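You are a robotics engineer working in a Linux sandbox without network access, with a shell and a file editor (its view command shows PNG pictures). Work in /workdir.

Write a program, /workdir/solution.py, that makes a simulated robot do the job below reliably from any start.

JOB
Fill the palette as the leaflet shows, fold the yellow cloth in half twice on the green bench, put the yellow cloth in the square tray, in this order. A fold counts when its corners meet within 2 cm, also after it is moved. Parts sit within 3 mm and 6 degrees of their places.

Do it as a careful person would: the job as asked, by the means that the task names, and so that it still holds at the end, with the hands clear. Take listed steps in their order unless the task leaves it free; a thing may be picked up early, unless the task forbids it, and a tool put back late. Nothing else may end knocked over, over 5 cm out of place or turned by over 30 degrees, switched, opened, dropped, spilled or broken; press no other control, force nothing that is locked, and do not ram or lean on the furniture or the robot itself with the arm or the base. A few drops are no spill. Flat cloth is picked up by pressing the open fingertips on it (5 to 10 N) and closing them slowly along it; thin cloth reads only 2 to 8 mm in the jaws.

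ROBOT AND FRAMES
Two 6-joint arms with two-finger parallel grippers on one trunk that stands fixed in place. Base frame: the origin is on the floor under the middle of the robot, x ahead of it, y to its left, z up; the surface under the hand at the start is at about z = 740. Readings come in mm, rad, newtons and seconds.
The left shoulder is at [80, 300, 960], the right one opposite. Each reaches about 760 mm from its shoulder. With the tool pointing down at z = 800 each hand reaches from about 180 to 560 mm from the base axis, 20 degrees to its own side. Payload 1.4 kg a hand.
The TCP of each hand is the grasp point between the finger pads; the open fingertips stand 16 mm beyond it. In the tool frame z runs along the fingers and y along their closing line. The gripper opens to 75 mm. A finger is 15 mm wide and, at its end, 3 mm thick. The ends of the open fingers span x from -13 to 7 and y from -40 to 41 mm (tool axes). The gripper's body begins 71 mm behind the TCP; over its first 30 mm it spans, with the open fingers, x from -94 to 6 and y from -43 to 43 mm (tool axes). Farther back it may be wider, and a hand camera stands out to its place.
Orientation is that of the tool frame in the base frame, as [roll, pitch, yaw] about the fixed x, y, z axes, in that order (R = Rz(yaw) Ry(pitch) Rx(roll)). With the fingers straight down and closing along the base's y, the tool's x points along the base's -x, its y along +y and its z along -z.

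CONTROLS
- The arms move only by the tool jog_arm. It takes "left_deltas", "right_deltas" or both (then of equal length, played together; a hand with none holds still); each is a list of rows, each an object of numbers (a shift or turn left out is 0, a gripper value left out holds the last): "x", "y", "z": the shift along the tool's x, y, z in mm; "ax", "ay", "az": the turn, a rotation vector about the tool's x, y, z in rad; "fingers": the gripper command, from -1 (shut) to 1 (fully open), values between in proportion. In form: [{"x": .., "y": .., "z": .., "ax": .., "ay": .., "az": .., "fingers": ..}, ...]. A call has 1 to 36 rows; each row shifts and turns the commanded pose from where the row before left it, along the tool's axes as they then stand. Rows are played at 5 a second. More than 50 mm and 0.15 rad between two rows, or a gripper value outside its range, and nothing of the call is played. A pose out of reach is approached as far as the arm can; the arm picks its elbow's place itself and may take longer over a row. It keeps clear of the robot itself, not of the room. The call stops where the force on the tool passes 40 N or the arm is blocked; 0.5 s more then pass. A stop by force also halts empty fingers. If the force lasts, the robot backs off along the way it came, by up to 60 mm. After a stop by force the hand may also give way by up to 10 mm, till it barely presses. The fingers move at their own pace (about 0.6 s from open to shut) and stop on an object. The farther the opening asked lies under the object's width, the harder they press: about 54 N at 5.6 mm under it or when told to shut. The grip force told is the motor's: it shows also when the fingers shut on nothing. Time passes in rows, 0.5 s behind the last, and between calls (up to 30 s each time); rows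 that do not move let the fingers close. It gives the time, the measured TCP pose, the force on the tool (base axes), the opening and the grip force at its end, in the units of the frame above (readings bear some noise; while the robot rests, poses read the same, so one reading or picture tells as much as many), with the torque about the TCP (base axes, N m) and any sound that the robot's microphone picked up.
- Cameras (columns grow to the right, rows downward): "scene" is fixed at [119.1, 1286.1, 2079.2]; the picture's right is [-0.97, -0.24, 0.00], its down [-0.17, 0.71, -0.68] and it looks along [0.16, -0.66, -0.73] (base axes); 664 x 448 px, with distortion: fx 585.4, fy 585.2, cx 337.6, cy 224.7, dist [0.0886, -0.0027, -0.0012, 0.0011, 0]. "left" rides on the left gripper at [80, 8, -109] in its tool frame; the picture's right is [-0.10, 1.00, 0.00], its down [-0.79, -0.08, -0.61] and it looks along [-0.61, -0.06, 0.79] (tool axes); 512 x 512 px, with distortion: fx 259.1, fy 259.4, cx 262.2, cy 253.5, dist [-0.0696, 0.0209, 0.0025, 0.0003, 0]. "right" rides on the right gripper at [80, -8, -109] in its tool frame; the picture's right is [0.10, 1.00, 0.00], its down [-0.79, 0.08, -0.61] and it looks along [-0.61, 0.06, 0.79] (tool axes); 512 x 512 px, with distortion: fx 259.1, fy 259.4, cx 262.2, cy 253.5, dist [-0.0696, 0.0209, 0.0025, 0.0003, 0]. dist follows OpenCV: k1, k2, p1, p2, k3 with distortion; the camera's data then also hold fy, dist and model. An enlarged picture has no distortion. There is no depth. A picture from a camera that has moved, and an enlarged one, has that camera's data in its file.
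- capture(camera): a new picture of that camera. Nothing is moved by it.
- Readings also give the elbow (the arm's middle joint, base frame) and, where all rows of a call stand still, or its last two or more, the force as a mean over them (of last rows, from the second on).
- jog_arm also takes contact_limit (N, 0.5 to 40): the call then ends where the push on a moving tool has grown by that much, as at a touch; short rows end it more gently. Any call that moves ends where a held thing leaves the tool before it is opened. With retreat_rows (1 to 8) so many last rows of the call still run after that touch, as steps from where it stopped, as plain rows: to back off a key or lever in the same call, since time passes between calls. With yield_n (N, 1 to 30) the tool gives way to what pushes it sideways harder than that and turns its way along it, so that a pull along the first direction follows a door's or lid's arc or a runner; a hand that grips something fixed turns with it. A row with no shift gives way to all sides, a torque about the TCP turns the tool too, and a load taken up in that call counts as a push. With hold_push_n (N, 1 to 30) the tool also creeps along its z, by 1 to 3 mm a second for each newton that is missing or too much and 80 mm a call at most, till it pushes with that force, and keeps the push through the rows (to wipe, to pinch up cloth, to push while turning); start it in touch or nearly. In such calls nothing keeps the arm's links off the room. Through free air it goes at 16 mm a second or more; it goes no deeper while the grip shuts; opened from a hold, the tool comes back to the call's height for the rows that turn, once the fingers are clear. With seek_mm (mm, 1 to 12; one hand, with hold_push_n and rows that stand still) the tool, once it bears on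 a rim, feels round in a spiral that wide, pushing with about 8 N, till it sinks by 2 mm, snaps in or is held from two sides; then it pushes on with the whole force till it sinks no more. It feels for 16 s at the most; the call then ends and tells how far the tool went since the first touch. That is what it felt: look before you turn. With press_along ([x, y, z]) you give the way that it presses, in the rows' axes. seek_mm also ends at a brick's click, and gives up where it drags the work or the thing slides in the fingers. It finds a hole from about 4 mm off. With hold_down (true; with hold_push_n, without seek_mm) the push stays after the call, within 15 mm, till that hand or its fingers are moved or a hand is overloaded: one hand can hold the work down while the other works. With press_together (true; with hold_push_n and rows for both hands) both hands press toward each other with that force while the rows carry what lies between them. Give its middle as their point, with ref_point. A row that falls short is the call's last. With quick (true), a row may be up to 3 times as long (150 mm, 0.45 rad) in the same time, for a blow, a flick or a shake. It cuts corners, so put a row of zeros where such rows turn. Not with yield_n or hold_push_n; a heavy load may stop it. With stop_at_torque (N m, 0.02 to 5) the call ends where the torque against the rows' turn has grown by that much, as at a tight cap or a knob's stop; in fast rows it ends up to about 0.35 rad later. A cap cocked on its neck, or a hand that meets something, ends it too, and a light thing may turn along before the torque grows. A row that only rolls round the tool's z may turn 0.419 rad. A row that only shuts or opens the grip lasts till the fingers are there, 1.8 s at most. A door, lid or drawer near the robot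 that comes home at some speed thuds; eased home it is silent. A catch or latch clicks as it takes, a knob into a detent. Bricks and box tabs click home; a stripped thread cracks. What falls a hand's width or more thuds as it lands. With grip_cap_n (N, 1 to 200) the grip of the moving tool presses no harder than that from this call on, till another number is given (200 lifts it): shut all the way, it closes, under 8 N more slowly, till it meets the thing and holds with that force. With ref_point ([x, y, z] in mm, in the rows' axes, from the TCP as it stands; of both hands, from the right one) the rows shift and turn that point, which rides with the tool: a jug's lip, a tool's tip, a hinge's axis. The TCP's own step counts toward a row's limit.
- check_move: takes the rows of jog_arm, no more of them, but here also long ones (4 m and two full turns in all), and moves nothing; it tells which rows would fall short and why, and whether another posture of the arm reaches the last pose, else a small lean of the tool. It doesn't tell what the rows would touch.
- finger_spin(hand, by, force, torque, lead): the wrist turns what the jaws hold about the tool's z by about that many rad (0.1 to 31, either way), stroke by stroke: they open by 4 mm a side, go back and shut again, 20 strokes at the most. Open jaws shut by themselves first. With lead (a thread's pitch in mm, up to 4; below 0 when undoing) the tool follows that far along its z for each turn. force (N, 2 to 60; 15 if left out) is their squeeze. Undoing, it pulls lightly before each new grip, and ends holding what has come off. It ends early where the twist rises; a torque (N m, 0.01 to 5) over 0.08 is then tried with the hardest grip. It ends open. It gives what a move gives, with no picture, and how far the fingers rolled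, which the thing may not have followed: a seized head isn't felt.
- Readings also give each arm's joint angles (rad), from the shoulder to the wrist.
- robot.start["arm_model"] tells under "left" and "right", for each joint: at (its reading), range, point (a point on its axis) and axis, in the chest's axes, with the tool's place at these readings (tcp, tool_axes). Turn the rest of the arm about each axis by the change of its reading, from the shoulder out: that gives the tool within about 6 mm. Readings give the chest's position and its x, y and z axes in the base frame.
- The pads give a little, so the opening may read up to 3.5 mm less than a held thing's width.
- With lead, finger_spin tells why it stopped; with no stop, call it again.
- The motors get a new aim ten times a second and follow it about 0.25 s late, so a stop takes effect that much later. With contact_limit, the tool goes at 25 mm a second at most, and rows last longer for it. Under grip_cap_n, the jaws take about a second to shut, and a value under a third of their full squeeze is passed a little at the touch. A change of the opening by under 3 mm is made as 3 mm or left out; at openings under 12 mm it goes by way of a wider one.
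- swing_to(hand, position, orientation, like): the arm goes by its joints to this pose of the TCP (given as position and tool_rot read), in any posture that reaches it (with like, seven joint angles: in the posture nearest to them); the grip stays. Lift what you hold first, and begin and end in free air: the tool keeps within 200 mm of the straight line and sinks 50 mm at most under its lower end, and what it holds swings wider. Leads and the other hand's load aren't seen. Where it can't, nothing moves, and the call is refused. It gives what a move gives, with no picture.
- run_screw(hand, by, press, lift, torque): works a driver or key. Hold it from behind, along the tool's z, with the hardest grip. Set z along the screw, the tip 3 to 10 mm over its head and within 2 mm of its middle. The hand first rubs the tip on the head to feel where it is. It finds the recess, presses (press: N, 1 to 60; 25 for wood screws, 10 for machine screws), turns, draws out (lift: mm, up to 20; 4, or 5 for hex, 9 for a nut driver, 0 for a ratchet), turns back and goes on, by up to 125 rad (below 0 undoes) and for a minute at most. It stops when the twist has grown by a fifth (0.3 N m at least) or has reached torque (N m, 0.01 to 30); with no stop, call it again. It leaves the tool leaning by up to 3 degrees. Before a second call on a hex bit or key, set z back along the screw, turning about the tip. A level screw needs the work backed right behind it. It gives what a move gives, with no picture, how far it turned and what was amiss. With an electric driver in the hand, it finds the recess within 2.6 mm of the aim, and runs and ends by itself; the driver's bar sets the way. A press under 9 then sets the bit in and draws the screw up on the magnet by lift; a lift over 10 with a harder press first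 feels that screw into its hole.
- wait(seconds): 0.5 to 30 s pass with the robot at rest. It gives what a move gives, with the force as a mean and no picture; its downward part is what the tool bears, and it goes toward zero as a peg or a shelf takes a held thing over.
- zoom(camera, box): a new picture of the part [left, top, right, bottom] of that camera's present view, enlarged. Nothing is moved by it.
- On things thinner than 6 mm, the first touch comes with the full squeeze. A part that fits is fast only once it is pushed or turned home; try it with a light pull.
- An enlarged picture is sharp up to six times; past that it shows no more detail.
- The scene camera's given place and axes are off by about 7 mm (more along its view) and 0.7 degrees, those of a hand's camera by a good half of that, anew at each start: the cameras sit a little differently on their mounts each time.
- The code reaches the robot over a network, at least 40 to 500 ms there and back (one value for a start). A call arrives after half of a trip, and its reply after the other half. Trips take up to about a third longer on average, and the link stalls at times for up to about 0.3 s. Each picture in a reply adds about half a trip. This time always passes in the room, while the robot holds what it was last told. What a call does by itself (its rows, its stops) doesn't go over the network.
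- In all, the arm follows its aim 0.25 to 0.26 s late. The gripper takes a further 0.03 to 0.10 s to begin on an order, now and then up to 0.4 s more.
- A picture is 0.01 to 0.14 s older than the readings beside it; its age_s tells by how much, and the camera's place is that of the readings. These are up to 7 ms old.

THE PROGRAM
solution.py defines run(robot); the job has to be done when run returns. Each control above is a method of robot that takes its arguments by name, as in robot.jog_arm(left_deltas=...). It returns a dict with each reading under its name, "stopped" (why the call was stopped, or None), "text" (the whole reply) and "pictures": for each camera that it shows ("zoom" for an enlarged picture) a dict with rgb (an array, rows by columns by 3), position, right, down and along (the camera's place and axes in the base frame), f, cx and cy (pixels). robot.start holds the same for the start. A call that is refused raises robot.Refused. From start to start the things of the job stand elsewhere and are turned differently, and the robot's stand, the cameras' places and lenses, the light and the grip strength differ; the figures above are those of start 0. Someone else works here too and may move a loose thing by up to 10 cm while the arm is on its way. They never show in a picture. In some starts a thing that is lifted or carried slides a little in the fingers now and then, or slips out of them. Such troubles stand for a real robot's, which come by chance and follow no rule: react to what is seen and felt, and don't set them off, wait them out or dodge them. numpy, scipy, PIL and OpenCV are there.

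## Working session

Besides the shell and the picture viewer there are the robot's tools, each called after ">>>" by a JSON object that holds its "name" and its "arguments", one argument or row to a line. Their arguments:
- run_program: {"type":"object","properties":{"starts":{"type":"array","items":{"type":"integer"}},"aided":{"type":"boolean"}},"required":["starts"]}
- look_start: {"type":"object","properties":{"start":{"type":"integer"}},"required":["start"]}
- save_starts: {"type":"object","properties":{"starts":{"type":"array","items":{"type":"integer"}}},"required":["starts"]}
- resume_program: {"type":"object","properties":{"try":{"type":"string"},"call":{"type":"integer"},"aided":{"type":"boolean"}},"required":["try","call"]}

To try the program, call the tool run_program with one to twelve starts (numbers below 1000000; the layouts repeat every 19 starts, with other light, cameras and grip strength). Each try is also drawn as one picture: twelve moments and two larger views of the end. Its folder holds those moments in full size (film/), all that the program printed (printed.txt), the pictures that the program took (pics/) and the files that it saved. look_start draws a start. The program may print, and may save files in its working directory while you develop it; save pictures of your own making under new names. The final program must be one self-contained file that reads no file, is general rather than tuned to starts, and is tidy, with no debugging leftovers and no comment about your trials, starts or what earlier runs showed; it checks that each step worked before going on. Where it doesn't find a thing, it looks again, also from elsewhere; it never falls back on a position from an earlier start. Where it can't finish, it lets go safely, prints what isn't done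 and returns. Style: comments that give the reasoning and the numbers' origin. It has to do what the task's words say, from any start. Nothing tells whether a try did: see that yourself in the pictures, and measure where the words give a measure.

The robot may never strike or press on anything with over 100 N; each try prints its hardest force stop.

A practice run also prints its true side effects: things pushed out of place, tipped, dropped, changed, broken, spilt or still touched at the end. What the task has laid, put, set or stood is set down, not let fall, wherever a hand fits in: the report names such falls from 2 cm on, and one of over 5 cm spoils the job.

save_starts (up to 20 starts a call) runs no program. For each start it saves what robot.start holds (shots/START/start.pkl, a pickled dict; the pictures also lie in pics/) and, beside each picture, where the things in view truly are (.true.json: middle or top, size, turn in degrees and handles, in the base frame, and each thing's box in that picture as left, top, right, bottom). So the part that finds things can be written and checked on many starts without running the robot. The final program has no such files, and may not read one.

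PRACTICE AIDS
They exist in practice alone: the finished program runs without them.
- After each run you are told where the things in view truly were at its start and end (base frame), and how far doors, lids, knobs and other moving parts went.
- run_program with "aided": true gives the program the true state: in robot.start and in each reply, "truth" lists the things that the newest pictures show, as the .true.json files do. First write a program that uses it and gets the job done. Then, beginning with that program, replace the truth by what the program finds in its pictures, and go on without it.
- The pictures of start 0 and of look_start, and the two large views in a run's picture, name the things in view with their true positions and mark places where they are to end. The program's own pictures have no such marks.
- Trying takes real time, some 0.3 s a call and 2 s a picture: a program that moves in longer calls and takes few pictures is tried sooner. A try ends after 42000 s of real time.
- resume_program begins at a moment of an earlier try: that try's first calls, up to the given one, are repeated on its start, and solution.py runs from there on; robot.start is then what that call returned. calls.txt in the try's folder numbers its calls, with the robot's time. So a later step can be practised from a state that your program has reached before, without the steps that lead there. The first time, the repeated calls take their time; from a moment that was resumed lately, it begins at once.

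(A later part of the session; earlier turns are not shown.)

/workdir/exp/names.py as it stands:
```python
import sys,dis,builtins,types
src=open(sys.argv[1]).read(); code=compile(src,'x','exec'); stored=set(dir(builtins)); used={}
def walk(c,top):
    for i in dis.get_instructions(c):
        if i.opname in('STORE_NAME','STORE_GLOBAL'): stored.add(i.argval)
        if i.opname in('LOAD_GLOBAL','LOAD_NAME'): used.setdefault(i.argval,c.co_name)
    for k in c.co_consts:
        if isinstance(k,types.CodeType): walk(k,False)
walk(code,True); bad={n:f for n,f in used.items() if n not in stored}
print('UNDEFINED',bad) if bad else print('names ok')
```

```bash
cd /workdir; ls; wc -l src/*.py; cat mk.sh; cat exp/dev.py; cat exp/cl.py; cat exp/common.py
```

```text
__pycache__
cal
dry.sh
exp
mk.sh
pics
runs
shots
solution.py
src
src_028
src_029
src_033
src_034
src_035
src_036
src_043
src_044
src_049
src_050
src_051
src_052
src_053
start0
v
   357 src/10_base.py
   163 src/20_view.py
   246 src/30_calib.py
   239 src/35_bench.py
   225 src/40_pans.py
   335 src/45_fill.py
    49 src/50_tray.py
   241 src/60_clothsee.py
   721 src/70_fold.py
    46 src/90_run.py
  2622 total
#!/bin/sh
# dev build: sources + dev helpers + experiment
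cd /workdir; cat src/[1-8]*.py exp/dev.py exp/cl.py "$@" > solution.py; python3 exp/names.py solution.py


# ---- dev helpers
import pickle,time,os,traceback
np.set_printoptions(precision=1,suppress=True,linewidth=200)
LOG=[]; TAG=['']; TRUTH={}; LIMIT=[900,3,3000]; TROUBLES=[0]; T0=time.time()
class Spy:
    def __init__(s,robot): s.r=robot; s.start=robot.start; s.Refused=robot.Refused; s.time=robot.start.get('time',0); s.note(robot.start); s.last=robot.start
    def note(s,r):
        for t in r.get('truth') or []:
            if 'centre' in t: TRUTH[t['name']]=t
        s.time=r.get('time',s.time); s.last=r
        if 'time' in r: s.reading=r
    def __getattr__(s,n):
        f=getattr(s.r,n)
        def g(**k):
            s.calls=s.__dict__.get('calls',0)+1
            if s.time-s.start.get('time',0)>LIMIT[0] or time.time()-T0>LIMIT[2]: raise KeyboardInterrupt('watchdog time')
            if TROUBLES[0]>LIMIT[1]: raise KeyboardInterrupt('watchdog troubles')
            r=f(**k); s.note(r)
            if 'time' in r and 'yellow cloth' in TRUTH: print(s.calls,TAG[0],r['time'],r['left_position'],r['right_position'],r['left_gripper_width'],r['right_gripper_width'],r['left_ft_force'][2],r['right_ft_force'][2],TRUTH['yellow cloth']['own_corners'],file=open('trace.txt','a'))
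            odd=[x for x in r if len(x)>22 and 'joint' not in x and 'times' not in x]
            if odd or r.get('stopped'): note('  call',s.calls,n,r.get('stopped'),[(x,r[x]) for x in odd])
            return r
        return g
_look=Rig.look
def look(self,arm,*a):
    v=_look(self,arm,*a)
    LOG.append(dict(cam=arm.name,tag=TAG[0],pic=dict(rgb=v.rgb,f=v.focal[0],fy=v.focal[1],cx=v.centre[0],cy=v.centre[1],dist=v.dist),read=v.read,width=v.width,errors=arm.errors.copy(),given=arm.given_mount,wb=arm.white_balance,
        truth={k:dict(t) for k,t in TRUTH.items()},time=self.robot.time,call=self.robot.__dict__.get('calls',0),poses={a.name:a.pose for a in self.arms},widths={a.name:a.width for a in self.arms}))
    v.index=len(LOG)-1
    return v
Rig.look=look
class Jpg:
    def __init__(s,a): s.b=cv2.imencode('.jpg',np.ascontiguousarray(a),[cv2.IMWRITE_JPEG_QUALITY,93,cv2.IMWRITE_JPEG_SAMPLING_FACTOR,cv2.IMWRITE_JPEG_SAMPLING_FACTOR_444])[1]
    def __reduce__(s): return cv2.imdecode,(s.b,1)
def save(**k): pickle.dump([dict(l,pic=dict(l['pic'],rgb=Jpg(l['pic']['rgb']))) for l in LOG],open('log.pkl','wb')); pickle.dump(k,open('state.pkl','wb'))
def true_pose(name):
    t=TRUTH[name]; return pose(t['centre'],rot_z(t['yaw']*DEG))
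START=int(os.path.basename(os.getcwd()).split('start')[-1].split('_')[0]) if 'start' in os.path.basename(os.getcwd()) else -1
def setup(robot,fresh=False):
    "rig with the calibration cached for this start"
    robot=Spy(robot); f=f'/workdir/cal/{START}.pkl'
    if os.path.exists(f) and not fresh:
        c=pickle.load(open(f,'rb'))
        if 'left' not in robot.start.get('pictures',{}) or 'right' not in robot.start['pictures']:
            robot.start=dict(robot.wait(seconds=.5)); robot.start['pictures']={n:dict(p,rgb=np.zeros((512,512,3),'u1')) for n,p in c['pics'].items()}
        rig=Rig(robot)
        for a in rig.arms: a.given_mount=c[a.name]['given']; a.set_errors(c[a.name]['errors']); a.white_balance=c[a.name]['wb']
        return rig,c['pal']
    rig=Rig(robot); TAG[0]='cal'; pal=calibrate(rig)
    pics={n:{k:v for k,v in robot.start['pictures'][n].items() if k!='rgb'} for n in ('left','right')}
    c={a.name:dict(given=a.given_mount,errors=a.errors,wb=a.white_balance) for a in rig.arms}|dict(pal=pal,pics=pics)
    pickle.dump(c,open('cal.pkl','wb'))
    try: pickle.dump(c,open(f,'wb'))
    except Exception as e: print('cannot cache',e)
    return rig,pal
def scene(rig,box=None,tag=None):
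    p=(rig.robot.capture(camera='scene')['pictures']['scene'] if box is None else rig.robot.zoom(camera='scene',box=box)['pictures']['zoom'])
    LOG.append(dict(cam='scene',tag=tag or TAG[0],pic=p,truth={k:dict(t) for k,t in TRUTH.items()},time=rig.robot.time,call=rig.robot.calls))
def scene_at(rig,p,size=500,tag=None):
    c=rig.robot.start['pictures'].get('scene') or pickle.load(open(f'/workdir/shots/{START}/start.pkl','rb'))['pictures']['scene']
    q=apply(inverse(camera_pose(c)),p); u=q[:2]/q[2]*c['f']+[c['cx'],c['cy']]; h=size/2/q[2]*c['f']
    u=np.clip(u,h,[664-h,448-h]); scene(rig,[int(u[0]-h),int(u[1]-h),int(u[0]+h),int(u[1]+h)],tag)
def own(): return np.array(TRUTH['yellow cloth']['own_corners'])
def run(robot):
    t0=time.time(); rig=None
    try:
        rig,pal=setup(robot); main(rig,pal)
    except (Exception,KeyboardInterrupt) as e:
        tb=traceback.extract_tb(e.__traceback__); print('EXC',repr(e)[:150],[(f.name,f.lineno) for f in tb][1:])
    finally:
        save(**STATE); print('real',round(time.time()-t0),rig and rig.robot.time)
STATE={}
def note(*a):
    TROUBLES[0]+=str(a[0]).startswith('TROUBLE'); print(*a,file=open('notes.txt','a'))
def pan_errs(pans):
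    o=[]
    for p in pans:
        tn=min([k for k in TRUTH if 'paint' in k],key=lambda k:norm(p.middle-TRUTH[k]['centre'])); u=TRUTH[tn]
        o.append(f"{p.hue}/{tn.split()[0]} {p.middle-u['centre']} {np.arccos(p.pose[2,2])/DEG:.0f}/{u['tilt']} {p.shade:.2f}")
    return o
def report(tag):
    C=own(); t=TRUTH['yellow cloth']; D=sorted(norm(C[i]-C[j]) for i in range(4) for j in range(i))
    note(tag,C.astype(int).tolist(),'d',np.round(D).astype(int),t['lies_open'],t['top_z'])
    return D
def DEV_PANS(points):
    return np.any([norm(points[...,:2]-t['centre'][:2])<18 for k,t in TRUTH.items() if 'paint' in k],axis=0)
def see(F,mid):
    F.cloth=c=see_cloth(F.rig,mid); f=c.frame(); report('SEEN')
    note('  area %.2f'%(c.area/SIDE**2),c.whole,norm(f-np.roll(f,1,0)),'call',F.rig.robot.calls,'log',len(LOG),'t',F.rig.robot.time)
    for k in c.corners: note('    ',k.point[:2],'h %.0f doubt %.1f true %.0f'%(k.height,k.doubt,norm(own()[:,:2]-k.point[:2]).min()))
    return c
import json
RNG=np.random.default_rng(START+1000*int(os.path.basename(os.getcwd())[:3]) if START>=0 else 0)
def DEV_PINCH(layers,corner):
    o,w=[[(-6,42),(8,32),(8,44)],[(-10,46),(8,40)],None,[(-12,62),(8,50)]][layers-1][RNG.integers(3 if layers==1 else 2)]
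    return o,w,float(RNG.choice([5,9]))
def DEV_TRIAL(arm,corner,point,inward,**k):
    C=own(); s=np.sign(arm.pose[:3,1]@inward) or 1; H=apply(inverse(arm.pose),C)*[1,s,1]; H=H[np.argsort(norm(H))][:k['layers']]
    k=dict(k,tag=TAG[0],arm=arm.name[0],x=point[0],y=point[1],doubt=corner.doubt,w1=arm.width,log=len(LOG)-1)
    k={a:(round(float(b),1) if not isinstance(b,str) else b) for a,b in k.items()}; k['held']=H.round().astype(int).tolist()
    print(json.dumps(k),file=open('trials.txt','a')); note('  pinch',k['arm'],k['outer'],k['open'],k['force'],'w',k['w0'],k['w1'],k['held'])
class TrueCorner:
    def __init__(s,p,mid): s.point=at_height(p,BENCH); s.inward=unit(at_height(mid-p,0)); s.height=0; s.doubt=0
def true_flat():
    C=own(); S=norm(C-np.roll(C,1,0)); m=C.mean(0)
    if S.min()<275 or TRUTH['yellow cloth']['lies_open']<0.92 or C[:,2].max()>756: return None
    C=sorted(C,key=lambda c:heading(c-m))
    return [TrueCorner(c,m) for c in C] if abs(heading(C[1]-C[0]))<0.3 else None
def dev_clear(F):
    "carries pans that lie in the cloth's place onto the palette"
    rig=F.rig; a=rig.left; k=0
    for n,t in list(TRUTH.items()):
        if 'paint' not in n or t['centre'][1]>F.place[1]+SIDE/2+32 or F.bench.grid.sample(F.bench.to_cloth,np.array([t['centre']]))[0]<1 or t['centre'][1]>F.palette[1,3]-112 and t['centre'][1]>F.place[1]+SIDE/2+20: continue
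        p=np.array(t['centre'],float); T=stance(F.bench,a,at_height(p,max(744,t['foot_top_z'][1]-12)),t['yaw']*DEG)
        if T is None: continue
        rig.move(a,above(a,BENCH+70),above(a,BENCH+70,T),shifted(T,UP*25),opening=42); rig.play({a:[T]},step=15); rig.fingers([a],0)
        rig.play({a:[above(a,BENCH+70),leaning(a,apply(F.palette,[-60+45*(k%3),25-50*(k//3),0])*[1,1,0]+UP*(BENCH+70),0),leaning(a,apply(F.palette,[-60+45*(k%3),25-50*(k//3),0])*[1,1,0]+UP*(BENCH+24),0)]}); rig.fingers([a],45); k+=1
    rig.move(a,above(a)); note('cleared',k)
def stack(): 
    C=own(); return at_height(C.mean(0),BENCH)
def views(F,arm,p):
    rig=F.rig
    for yaw,lean in ((0.3,0.0),(-1.3,0.35)):
        T=camera_on(arm,hand_down(yaw,lean),p,190,(0,-0.35)); T=above(arm,BENCH+60,T)
        if F.bench.allows(arm,T,BENCH+40,0.04): rig.move(arm,T,opening=JAW); rig.look(arm,p,150)
IDX=[]
_report=report
def report(tag):
    C=own()
    if tag=='  back':
        o=np.argsort(C[:,2]); h,t=sorted(o[:2],key=lambda i:-C[i,1]),sorted(o[2:],key=lambda i:-C[i,1]); IDX[:]=[h[0],t[0],t[1],h[1]]
    if not IDX or TAG[0].startswith('round'): return _report(tag)
    C=C[IDX]; t=TRUTH['yellow cloth']; D=sorted(norm(C[i]-C[j]) for i in range(4) for j in range(i)); I=lambda v:np.round(v).astype(int).tolist()
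    if D[-1]>200: note(tag,'L1',I(C[0]),'2-1',I(C[1]-C[0]),'| L4',I(C[3]),'3-4',I(C[2]-C[3]),'d',I([norm(C[1]-C[0]),norm(C[2]-C[3])]),'top',t['top_z'],'log',len(LOG))
    else: note(tag,'L1',I(C[0]),'2',I(C[1]-C[0]),'3',I(C[2]-C[0]),'4',I(C[3]-C[0]),'max',I(D[-1]),'top',t['top_z'],'log',len(LOG))
    return D
def inspect(F,arm,p,outward):
    rig=F.rig
    for lean in (0.32,0.05):
        for turn in (0,0.3,-0.3,0.6,-0.6):
            T=above(arm,BENCH+50,camera_on(arm,hand_down(heading(-outward)+turn,lean),p,190,(0,-0.35)))
            if F.bench.allows(arm,T,BENCH+40,0.04): rig.move(arm,T,opening=JAW); rig.look(arm,p,170); break
def trouble(e): note('TROUBLE',e,[(f.name,f.lineno) for f in traceback.extract_tb(e.__traceback__)][1:])
ROUND=[0]
def spread_and_fold(F,mid,rounds):
    for _ in range(rounds):
        TAG[0]='round%d'%ROUND[0]; ROUND[0]+=1
        try:
            see(F,mid); mid=F.place; F.holds={}
            if F.spread(): return True
        except Disturbed as e:
            trouble(e); F.put_down(); mid=F.cloth.middle
def DEV_HELD(arm): return apply(inverse(arm.pose),own()[IDX][2:]).round().astype(int).tolist()
def DEV_SCENE(rig,p): scene_at(rig,p+[75,-50,0],280)
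```

```bash
cd /workdir; cat src/70_fold.py | sed -n 1,420p
```

```text
# ------------------------------------------------------------------ spreading and folding the cloth

PRESS = 7.0   # N, within the 5 to 10 that flat cloth needs
BEYOND = 6.0  # the outer finger stands on the bench this far beyond the cloth, and ploughs its rim into the jaws
ASIDE = 25.0  # an edge is held this far from its corner
FLAP = {"left": 26.0, "right": 24.0}  # so much cloth lies ahead of the jaws once it has unrolled from them
STAGGER = 4.0  # the top layer is laid this far to the left, for in the second fold it has the shorter way
BITE = 36.0   # the jaws' opening at a rim
ONE_LAYER = 2.85  # a loop of one layer reads 1.6 to 2.8 mm in the jaws
RIGHTMOST = 30.0  # with the cloth's middle at this y, the upright left hand just reaches its right edge
PARTINGS = np.array([level(angle) for angle in np.pi / 2 + 0.15 * np.arange(-8, 9)])
# More lean toward the other hand, and lean away from the robot.
EASINGS = sorted(((lean, out) for lean in np.arange(-5, 8) / 10 for out in np.arange(10) / 10), key=lambda easing: abs(easing[0]) + easing[1])


def extents(arm, T):
    """How far a hand, its wrist and its shoulder reach toward the other arm's side, for each of the PARTINGS."""
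    wrist = apply(arm.read_of(T), -WRIST_TO_TCP)
    along = arm.side * np.vstack([apply(T, hand_points(42)), wrist, arm.base]) @ PARTINGS.T
    along[-2:] -= 75  # with a gap of 35 mm, the wrists stay 10 mm farther apart than the robot demands
    return -along.min(0)


class Hold:
    """Where the fingertips are to stand at an end of the cloth, and along which heading the jaws close there."""

    def __init__(self, end, turn):
        """At a flat corner they plough the edge that leaves its diagonal at `turn`; anything else they take from both sides."""
        self.end = end
        self.lean = self.floor = None  # the hand's lean, and the fingertips' height as read on the bench
        if end.flat:
            self.opening, self.aside, self.across, self.along = BITE, ASIDE, heading(end.inward) - turn, level(heading(end.inward) + turn)
        else:
            self.opening, self.aside, self.across, self.along = 44.0, 13.0, heading(end.inward) + np.pi / 2, end.inward
        self.tips = end.point + self.along * self.aside + level(self.across) * (self.opening / 2 - BEYOND) * end.flat

    def moved_by(self, view):
        """How far from its place a picture from close by shows the end; None if it isn't there."""
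        end = self.end
        last = outermost(view, end.point + UP * end.height, -end.inward, 32)
        if last is not None and not end.flat:
            places = yellow_near(view, last, 36) - last
            aside = places[places @ end.inward < 17] @ level(self.across)
            last = last + level(self.across) * (aside.min() + aside.max()) / 2
            self.opening = np.clip(np.ptp(aside) + 14, 34, 56)
        return None if last is None else at_height(last - end.point, 0)


class Folder:
    """Spreads the cloth between palette and tray, folds it twice and lays it in the tray."""

    def __init__(self, rig, palette):
        self.rig, self.palette, self.chance = rig, palette, np.random.default_rng(0)
        self.bench = self.cloth = None
        self.tray = self.tray_home = self.tray_aside = None
        self.place = None    # the middle of the spread cloth
        self.spot = None     # where to look for the cloth
        self.hem = None      # the x of the folded cloth's near edge
        self.line = None     # the y midway between the hands that hold it
        self.holds = {}
        self.used = []       # places where the jaws have just let go of the cloth
        self.missed = []     # and where they found nothing to take
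        self.far_next = False
        self.folded = False  # well or not
        self.rounds = 0      # of spreading, since the last fold
        self.tries = [0, 0]  # at the first fold and at the second
        self.gap = None      # between the corners, as seen in the tray

    # ---- making room

    def look_round(self):
        self.bench = survey(self.rig, self.palette)
        self.tray = find_tray(self.bench.views)
        note('tray', self.tray[:3, 3], round(heading(self.tray[:3, 0]), 2), 'true', TRUTH['square tray']['centre'], TRUTH['square tray']['yaw'], 'log', len(LOG))  #dev

    def move_tray(self, goal, within, turn):
        """Slides the tray till it is seen to stand near a pose, for it may swivel in the jaws; tells whether it had to."""
        for slides in range(5):
            miss = inverse(goal) @ self.tray
            left_over = wrap(4 * heading(miss[:3, 0])) / 4
            if norm(miss[:3, 3]) < within and abs(left_over) < turn:
                return slides > 0
            self.rig.move(self.rig.left, above(self.rig.left), parked(self.rig.left))
            note('slide to', goal[:3, 3], round(heading(goal[:3, 0]), 2))  #dev
            try:
                slide_tray(self.rig, self.bench, self.tray, pose(goal[:3, 3], rot_z(-left_over) @ self.tray[:3, :3]))
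            except Disturbed:
                note('TROUBLE slide', traceback.format_exc()[-200:])  #dev
                self.put_down()
            self.look_round()
        raise Disturbed("the tray doesn't go where it is wanted")

    def plan_room(self):
        """Chooses where the cloth is to lie, and where the tray is to stand meanwhile, to the right of it."""
        self.look_round()
        bench, points = self.bench, Bench.grid.points(BENCH)
        x, y = points[..., 0], points[..., 1]
        self.hem = max(bench.near + 35, 285)  # nearer than that, a hand's camera meets the robot
        board = ndimage.binary_opening(bench.wood & (self.out_from_tray(points) > 25) & (bench.to_cloth > 12), iterations=4)
        by_palette, by_board = (y[thing & (x > 240) & (x < self.hem + SIDE) & (y > 0)].min(initial=400) - SIDE / 2 - 10 for thing in (bench.palette, board))
        # Each hand has to reach the other one's side of the cloth; for that, its edge may lie on the thin board.
        middle = min(by_palette, max(by_board, RIGHTMOST), 65)
        # Where the leaflet stands close, the open cloth has to lie nearer than the folded one.
        far = bench.far[abs(y[:, 0] - middle) < SIDE / 2].min()
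        self.spot = self.place = np.array([np.clip(far - SIDE - 10, max(bench.near + 35, 245), self.hem) + SIDE / 2, middle, BENCH])
        # The tray's middle stays 50 mm from the bench's end, which pictures show up to 15 mm too far out.
        aside = max(bench.right_end + 65, min(middle - SIDE / 2 - 75 - TRAY_HALF, self.tray[1, 3]))
        self.tray_home, self.tray_aside = self.tray, pose([self.hem + 86, aside, TRAY_FLOOR])
        note('room', self.place, 'end', round(bench.right_end))  #dev

    def out_from_tray(self, points):
        """How far points lie outside the tray's walls."""
        return np.abs(apply(inverse(self.tray), points)[..., :2]).max(-1) - TRAY_HALF

    # ---- taking hold

    def ways_to(self, arm, hold):
        """The poses, each with its cost, in which the fingers come down on a hold beside the palette and the tray."""
        ways = []
        for turn in (0, 0.2, -0.2) if hold.end.flat else (0, 0.3, -0.3, 0.6, -0.6, 0.9, -0.9):
            for cost, T in stances(self.bench, arm, hold.tips, hold.across + turn):
                fingers = apply(T, finger_points(hold.opening))
                on_palette = within(*apply(inverse(self.palette), fingers).T[:2], np.add(PALETTE_HALF, 3))
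                on_wall = abs(self.out_from_tray(fingers) + TRAY_WALL / 2) < 8
                if not (on_palette | on_wall).any():
                    ways.append((cost + 0.9 * abs(turn), T))
        return ways

    def grips_for(self, holds):
        """The cheapest stances ({arm: pose}) for holds ({arm: Hold}) that leave a gap between the hands, or None."""
        arms, costs, poses = self.rig.arms, [], []
        tips = [holds[arm].tips if arm in holds else tips_of(arm.pose) for arm in arms]
        for arm in arms:
            # Each hand has to face the other one, or the edge between them twists.
            line = unit(tips[1] - tips[0]) * arm.side
            ways = [(cost, T) for cost, T in self.ways_to(arm, holds[arm]) if level(yaw_of(T)) @ line > -0.2] if arm in holds else [(0, arm.pose)]
            costs.append([cost for cost, _ in ways])
            poses.append([T for _, T in ways])
        if not all(poses):
            return None
        reach = [np.array([extents(arm, T) for T in each]) for arm, each in zip(arms, poses)]
        cost = np.add.outer(*costs)
        cost[(reach[0][:, None] + reach[1][None]).min(2) > -35] = np.inf
        best = np.unravel_index(cost.argmin(), cost.shape)
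        return {arm: each[index] for arm, each, index in zip(arms, poses, best) if arm in holds} if cost[best] < np.inf else None

    def is_fresh(self, point):
        return all(norm(point - other) > 25 for other in self.missed)

    def pairs(self):
        """Pairs of ends, the likeliest neighbouring corners first: (holds, 1 if the cloth lies on the robot's side of them, else -1)."""
        cloth, pairs = self.cloth, []
        ends = [end for end in cloth.ends() if self.is_fresh(end.point)]
        for left, right in ((a, b) for a in ends for b in ends if a.point[1] > b.point[1] + 60):
            line = right.point - left.point
            beyond = np.mean((cloth.points - left.point) @ np.cross(UP, line) > 0)
            # Neighbours are at most a side apart, and have most of the cloth on one side of their line.
            cost = 3.5 * max(0, min(beyond, 1 - beyond) - 0.2) + 4 * (norm(line) > SIDE + 25) - norm(line) / 180
            cost += 1.2 * max(0, abs(heading(line) + np.pi / 2) - 0.4)
            # A pleat or twist that was held only falls out when the cloth hangs from its other ends.
            cost += sum(0.9 * any(norm(end.point - point) < 70 for point in self.used) - end.merit for end in (left, right))
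            cost += 0.2 * min(self.rounds, 3) * self.chance.normal()  # the same choice might lead to the same heap again
            way = 1 if beyond < 0.5 else -1
            # Laid down away from the robot, the cloth turns its untouched corners to the hands.
            pairs.append((cost - 0.25 * way, {self.rig.left: Hold(left, way * np.pi / 4), self.rig.right: Hold(right, -way * np.pi / 4)}, way))
        return [pair[1:] for pair in sorted(pairs, key=lambda pair: pair[0])]

    def catch(self, arm, T, hold):
        """Pinches an end of the cloth, after a close look at it, till the jaws hold it."""
        rig = self.rig
        self.missed.append(hold.end.point)
        for _ in range(3):
            rig.move(arm, above(arm, BENCH + 40, T), opening=hold.opening)
            moved = hold.moved_by(rig.look(arm, hold.end.point, 140))
            note('  sight', arm.name, hold.end.flat, hold.end.point, moved, 'true', min(own() - hold.end.point, key=norm), 'log', len(LOG) - 1)  #dev
            if moved is None:
                raise Disturbed("the cloth isn't where it was")
            hold.tips, hold.end.point = hold.tips + moved, hold.end.point + moved
            T = (self.grips_for({arm: hold}) or {arm: eased(arm, shifted(T, moved))})[arm]
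            if norm(rot_vector(T[:3, :3].T @ arm.pose[:3, :3])) > 0.2:
                rig.move(arm, above(arm, BENCH + 40, T))
            pinch(rig, arm, T, hold.opening, PRESS)
            slid, w0 = tips_of(arm.pose) - tips_of(T), arm.width  #dev
            hold.floor, hold.aside = tips_of(arm.pose)[2], (tips_of(arm.pose) - hold.end.point) @ hold.along
            rig.play({arm: [above(arm, BENCH + 22, arm.pose)]}, step=10)
            note('  pinch', arm.name, 'slid', slid, 'w', w0, arm.width, 'lean', round(np.arccos(-T[2, 2]), 2), 'yaw', round(yaw_of(T) / DEG), 'held', min(apply(inverse(arm.pose), own()), key=norm))  #dev
            if arm.width > 1.2:
                hold.lean = np.arcsin(T[:3, 2] @ level(yaw_of(T)))
                self.holds[arm] = hold
                self.missed.pop()
                return
            rig.fingers([arm], 30, 2)
            rig.move(arm, above(arm, BENCH + 40, arm.pose), step=15)
            hold.tips, hold.opening = hold.tips + (level(hold.across) if hold.end.flat else hold.end.inward) * 3, hold.opening + 6
        raise Disturbed("the jaws don't catch the cloth")

    def take(self, holds):
        """Brings the hands in from their own sides and takes the holds, the doubtful one first; tells whether they get at them."""
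        grips = self.grips_for(holds)
        if grips is None:
            return False
        note('TAKE', [(a.name, bool(h.end.flat), round(float(h.end.merit), 1), int(norm(own() - h.end.point).argmin()), round(norm(own() - h.end.point).min())) for a, h in holds.items()])  #dev
        wide = {arm: arm.within_reach(shifted(T, [0, arm.side * 50, 110])) for arm, T in grips.items()}
        self.rig.move_both({arm: [above(arm), wide[arm], above(arm, BENCH + 70, T)] for arm, T in grips.items()}, opening=40)
        for arm in sorted(grips, key=lambda arm: holds[arm].end.flat):
            self.catch(arm, grips[arm], holds[arm])
        return True

    def let_go(self, arms, opening=30):
        self.rig.fingers(arms, opening, 2)
        self.rig.move_both({arm: [above(arm, tips_of(arm.pose)[2] + 45, arm.pose)] for arm in arms}, step=20)

    def put_down(self):
        """After a mishap: lowers what the hands still hold onto the middle of the bench, and lets go of it."""
        rig = self.rig
        holding = [arm for arm in rig.arms if arm.opening == 0 and arm.width > 0.3 and tips_of(arm.pose)[2] > BENCH + 60]
        if holding:
            half = np.clip(self.span() / 2, 120, 135) if len(holding) == 2 else 0
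            if len(holding) == 1:
                rig.fingers([rig.other(holding[0])], 30, 2)
                step_aside(rig, rig.other(holding[0]), 150)
            rig.play({arm: [arm.within_reach(leaning(arm, self.place + [x, arm.side * half, up], -arm.side * (np.pi / 2 if half else 0), 0.03))
                            for x, up in ((-100, 240), (60, 25))] for arm in holding}, step=30)
        rig.fingers(rig.arms, 30, 2)
        for arm in sorted(rig.arms, key=lambda arm: -tips_of(arm.pose)[2]):
            step_aside(rig, arm, 50)

    def span(self):
        return norm(tips_of(self.rig.left.pose) - tips_of(self.rig.right.pose))

    def offset(self):
        """How far the middle of the held edge lies to the left of the point midway between the hands."""
        return sum(arm.side * hold.aside for arm, hold in self.holds.items()) / 2

    def holding(self, arm, tips, along=0.0):
        """A hand's pose with the cloth between it and the other one; the held edge is square to the heading `along`."""
        for more, out in EASINGS:
            T = on_tips(tips, rot_y(-out) @ hand_down(along - arm.side * np.pi / 2, max(self.holds[arm].lean, 0.1) + more))
            if self.bench.allows(arm, T, BENCH + 38, 0.05, 0) and extents(arm, T)[len(PARTINGS) // 2] + arm.side * self.line < -17:
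                return T
        raise Disturbed("the cloth's place is out of reach")

    def carry(self, half, *stations, step=25, **options):
        """Both hands go through stations (x, height over the bench), `half` to each side of the line."""
        self.rig.move_both({arm: [self.holding(arm, np.array([x, self.line + arm.side * half, BENCH + up])) for x, up in stations]
                            for arm in self.rig.arms}, step=step, loaded=True, **options)
        if min(arm.width for arm in self.rig.arms) < 0.3:
            raise Disturbed("the cloth slipped out of a hand")

    def hang(self, x):
        """Lifts the cloth clear of the bench and draws its held edge out; gives half the distance between the hands."""
        rig, holds = self.rig, self.holds.values()
        self.line, self.spot, self.missed = self.place[1] - self.offset(), self.place, []
        # Between two flat corners the edge's length is known, and it needn't be pulled taut.
        most = SIDE / 2 + (3 - np.mean([hold.aside for hold in holds])) * all(hold.end.flat for hold in holds)
        half = np.clip(self.span() / 2 - 8, 80, most)
        middle = np.mean([tips_of(arm.pose) for arm in rig.arms], axis=0)
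        rig.move_both({arm: [above(arm, BENCH + 70, arm.pose)] for arm in rig.arms}, step=25)
        self.carry(half, (np.clip(middle[0], 330, 430), 190), (x, SIDE + 5), step=35)
        return self.stretch(half, most, x)

    def stretch(self, half, most, x):
        """Takes the hands apart till the cloth between them is taut, or till half of their distance is `most`."""
        # The joints give about 1.5 mm a newton, so hands that stay 5 mm behind pull with some 3 N.
        while half - self.span() / 2 < 5.5 and half < most:
            step = min(13, most - half)
            half += step
            self.line -= step * (half > SIDE / 2)  # more than a side is drawn out away from the palette
            self.carry(half, (x, SIDE + 5))
        report('  hang'); note('  half', round(self.span() / 2), round(most), [round(h.aside) for h in self.holds.values()])  #dev
        return min(half, self.span() / 2 + 1)

    # ---- spreading

    def swing(self, half, hem, way, *stations):
        """Swings the hanging cloth down away from the robot (way 1) or toward it, so that it trails out flat behind x = hem."""
        self.carry(half, (hem - way * 30, 310), step=35)
        self.rig.wait(0.5)
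        # A hem that touches down steeply or slowly may roll under.
        self.carry(half, *[(hem + way * along, up) for along, up in ((60, 275), *stations)], step=45, quick=True)

    def lay_out(self, half, way):
        """Lays all of the hanging cloth down, and lets go; a far hem is kept within easy reach."""
        hem = self.place[0] - SIDE / 2 if way > 0 else min(self.place[0] + SIDE / 2, 565)
        self.swing(half, hem, way, (190, 150), (250, 65))
        self.carry(half, (hem + way * 280, 30), step=30)
        report('  laid')  #dev
        self.used = [tips_of(arm.pose) for arm in self.rig.arms]
        self.let_go(self.rig.arms)

    def peel(self, arm, length):
        """Draws the held near corner up and outward, till the edge that showed as `length` has unrolled; takes its other corner."""
        rig, other, start = self.rig, self.rig.other(arm), at_height(tips_of(arm.pose), BENCH)
        out = np.clip(2 * (SIDE - length) - 55, 50, 170)  # a fold rolls half as far as its upper layer goes

        def draw(*stations):
            rig.move(arm, *[arm.within_reach(on_tips(start + [x, arm.side * y, up], hand_down(-arm.side * 1.27, lean)))
                            for x, y, up, lean in stations], step=25)

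        draw((10, 0, 70, 0.15))
        for out in (out, min(out + 50, 195)):
            # The last step lets the end of the edge sink back onto the bench.
            draw((35, out, 185, 0.3), (35, out + 40, 115, 0.35))
            guess = at_height(tips_of(arm.pose), BENCH) - [45, arm.side * 200, 0]
            rig.move(other, leaning(other, guess + [50, other.side * 60, 130], 0.0), opening=JAW)
            tips = [tip for tip in tips_in(rig.look(other, guess, 280)) if norm(tip.point - guess) < 110 and tip.inward @ level(arm.side * np.pi / 4) > 0.5]
            report('  peeled'); note('   guess', guess, [(tip.point, round(tip.doubt, 1)) for tip in tips], 'log', len(LOG) - 1); scene_at(rig, guess + [120, 0, 0], 550)  #dev
            tip = min(tips, key=lambda tip: tip.doubt, default=None)
            # An edge that hangs out in full ends 205 to 235 mm from the hand.
            if tip and (tip.doubt < 1.2 or norm(tip.point - tips_of(arm.pose)) > 205):
                break
        if tip:
            # The holding hand leans away, to make room for the other one.
            rig.move(arm, arm.within_reach(on_tips(tips_of(arm.pose), hand_down(-arm.side * 1.27, 0.6))), step=25)
        if tip is None or not self.take({other: Hold(End(at_height(tip.point, BENCH), tip.inward, 1, tip.doubt < 1.2), arm.side * np.pi / 4)}):
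            raise Disturbed("no second corner comes out of the cloth")

    def take_edge(self):
        """If the cloth lies about open, takes its near edge or else its far one by the corners; gives the way to lay it, or None."""
        rig, frame = self.rig, self.cloth.frame()
        if self.cloth.area < 0.58 * SIDE ** 2:
            return None

        def corners_at(*points):
            corners = {arm: self.cloth.corner_near(point, 55) for arm, point in zip(rig.arms, points)}
            corners = {arm: corner for arm, corner in corners.items() if corner and corner.doubt < 3 and self.is_fresh(corner.point)}
            return corners, corners[rig.right].point - corners[rig.left].point if len(corners) == 2 else unit(points[1] - points[0]) * 250

        def hold(arm, corner, inward, way):
            return Hold(End(corner.point, inward, 1, True, corner.height), way * arm.side * np.pi / 4)

        def take_both(corners, line, way):
            return self.take({arm: hold(arm, corner, level(heading(line) - way * (np.pi / 2 - arm.side * np.pi / 4)), way) for arm, corner in corners.items()})

        (near, line), (far, far_line) = corners_at(frame[3], frame[0]), corners_at(frame[2], frame[1])
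        if abs(norm(line) - SIDE) < 20 and take_both(near, line, -1):
            return -1
        # Hung from its far corners, the cloth drops what is turned under at its near ones. The two means take turns.
        self.far_next = not self.far_next
        if self.far_next and norm(far_line) > 255 and take_both(far, far_line, 1):
            return 1
        # One side is rolled under or pleated. The end of that fold looks like a corner, but stands higher and grips thicker.
        for arm in sorted(near, key=lambda arm: near[arm].height + 2 * near[arm].doubt):
            rig.move(rig.other(arm), above(rig.other(arm)), parked(rig.other(arm)))
            if self.take({arm: hold(arm, near[arm], near[arm].inward, -1)}):
                if arm.width < ONE_LAYER:
                    self.peel(arm, norm(line))
                    return -1
                self.let_go([arm])
        return None

    def spread(self):
        """Hangs the cloth up by two ends. If they are clean corners it is folded, else laid out."""
        self.rounds += 1
        way = self.take_edge() or next((way for holds, way in self.pairs()[:8] if self.take(holds)), None)
        if way is None:
            return self.fetch()
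        clean = way < 0 and all(hold.end.flat and arm.width < ONE_LAYER for arm, hold in self.holds.items())
        x = self.hem if clean else self.place[0] - 100 * way
        half = self.hang(x)
        # An edge that falls short of its length has a pleat in one of the grips.
        if clean and half + np.mean([hold.aside for hold in self.holds.values()]) > SIDE / 2 - 10 and self.fold_once(half):
            return
        # Opposite corners are laid more than a side apart, so that they aren't taken together again.
        self.lay_out(self.stretch(half, SIDE / 2 + 14, x), way)

    def take_top(self, arm, near, across, thickest):
        """Pinches the upper layers a little inside the outline, near a place; too many of them are let go again at first."""
        rig, cloth = self.rig, self.cloth
        depth = depth_inside(cloth.mask, cloth.grid.cell)[cloth.mask]
        for inside, opening, force, most in ((32, 32, 6, thickest), (42, 40, 8, thickest), (27, 32, 5, thickest), (48, 50, 9, JAW)):
            site = min(cloth.points[depth > min(inside, depth.max() - 5)], key=lambda point: norm(point - near))
            site = at_height(site, TRAY_FLOOR if self.out_from_tray(site) < 0 else BENCH)
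            T = stance(self.bench, arm, site, across)
            if T is None:
                continue
            rig.move(arm, above(arm, BENCH + 80), above(arm, BENCH + 80, T), opening=opening)
            pinch(rig, arm, T, opening, force)
            rig.play({arm: [above(arm, BENCH + 35, arm.pose)]}, step=12)
            note('  TOP', site, 'w', arm.width, 'held', np.round(sorted(apply(inverse(arm.pose), own()), key=norm)).tolist(), 'log', len(LOG) - 1)  #dev
            if 1.2 < arm.width < most:
                return site
            self.let_go([arm])
        raise Disturbed("the jaws don't catch the cloth")

    def trail(self, arm, *stations):
        """One hand takes the cloth that it holds through stations (place, height over the bench), and lets go of it."""
        yaw = yaw_of(arm.pose)
        self.rig.move(arm, *[leaning(arm, at_height(place, BENCH + up), yaw) for place, up in stations], step=35)
        self.used, self.missed, self.spot = [], [], self.place
        self.let_go([arm])
        report('   trailed'); scene_at(self.rig, self.place + [-50, 0, 60], 600)  #dev

    def fetch(self):
        """Lifts the cloth out of the tray, or from where two hands can't get at it, and lays it down across its place."""
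        rig, place = self.rig, self.place
        arm = rig.left if self.cloth.middle[1] > place[1] - 60 else rig.right
        side = np.array([0, arm.side, 0])
        self.folded = False
        rig.move(rig.other(arm), above(rig.other(arm)), parked(rig.other(arm)))
        site = self.take_top(arm, self.cloth.frame()[3], np.pi / 2, JAW)
        self.trail(arm, (site, 200), (place - side * 50 - [70, 0, 0], 380), (place - [50, 0, 0], 250), (place + side * 120, 30))

    # ---- the first fold

    def sight_hem(self, guesses, reach):
        """The hem's corners ({arm: point}); None if one isn't there."""
        inward = unit(np.subtract(*guesses.values()))
        corners = {arm: self.sight_corner(arm, guess, inward * arm.side, np.cross(inward, UP), reach) for arm, guess in guesses.items()}
        return None if any(corner is None for corner in corners.values()) else corners

    def over_hem(self, corners, half, *stations, step=20):
        """Both hands take their corners through stations (how far these are short of the hem's corners, height over the bench)."""
        left, right = self.rig.arms
        along = heading(corners[left] - corners[right]) - np.pi / 2
        middle = (corners[left] + corners[right]) / 2
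        paths = {arm: [self.holding(arm, at_height(middle, hold.floor) + rot_z(along) @ [short + FLAP[arm.name], arm.side * half - self.offset() + STAGGER, up], along)
                       for short, up in stations] for arm, hold in self.holds.items()}
```

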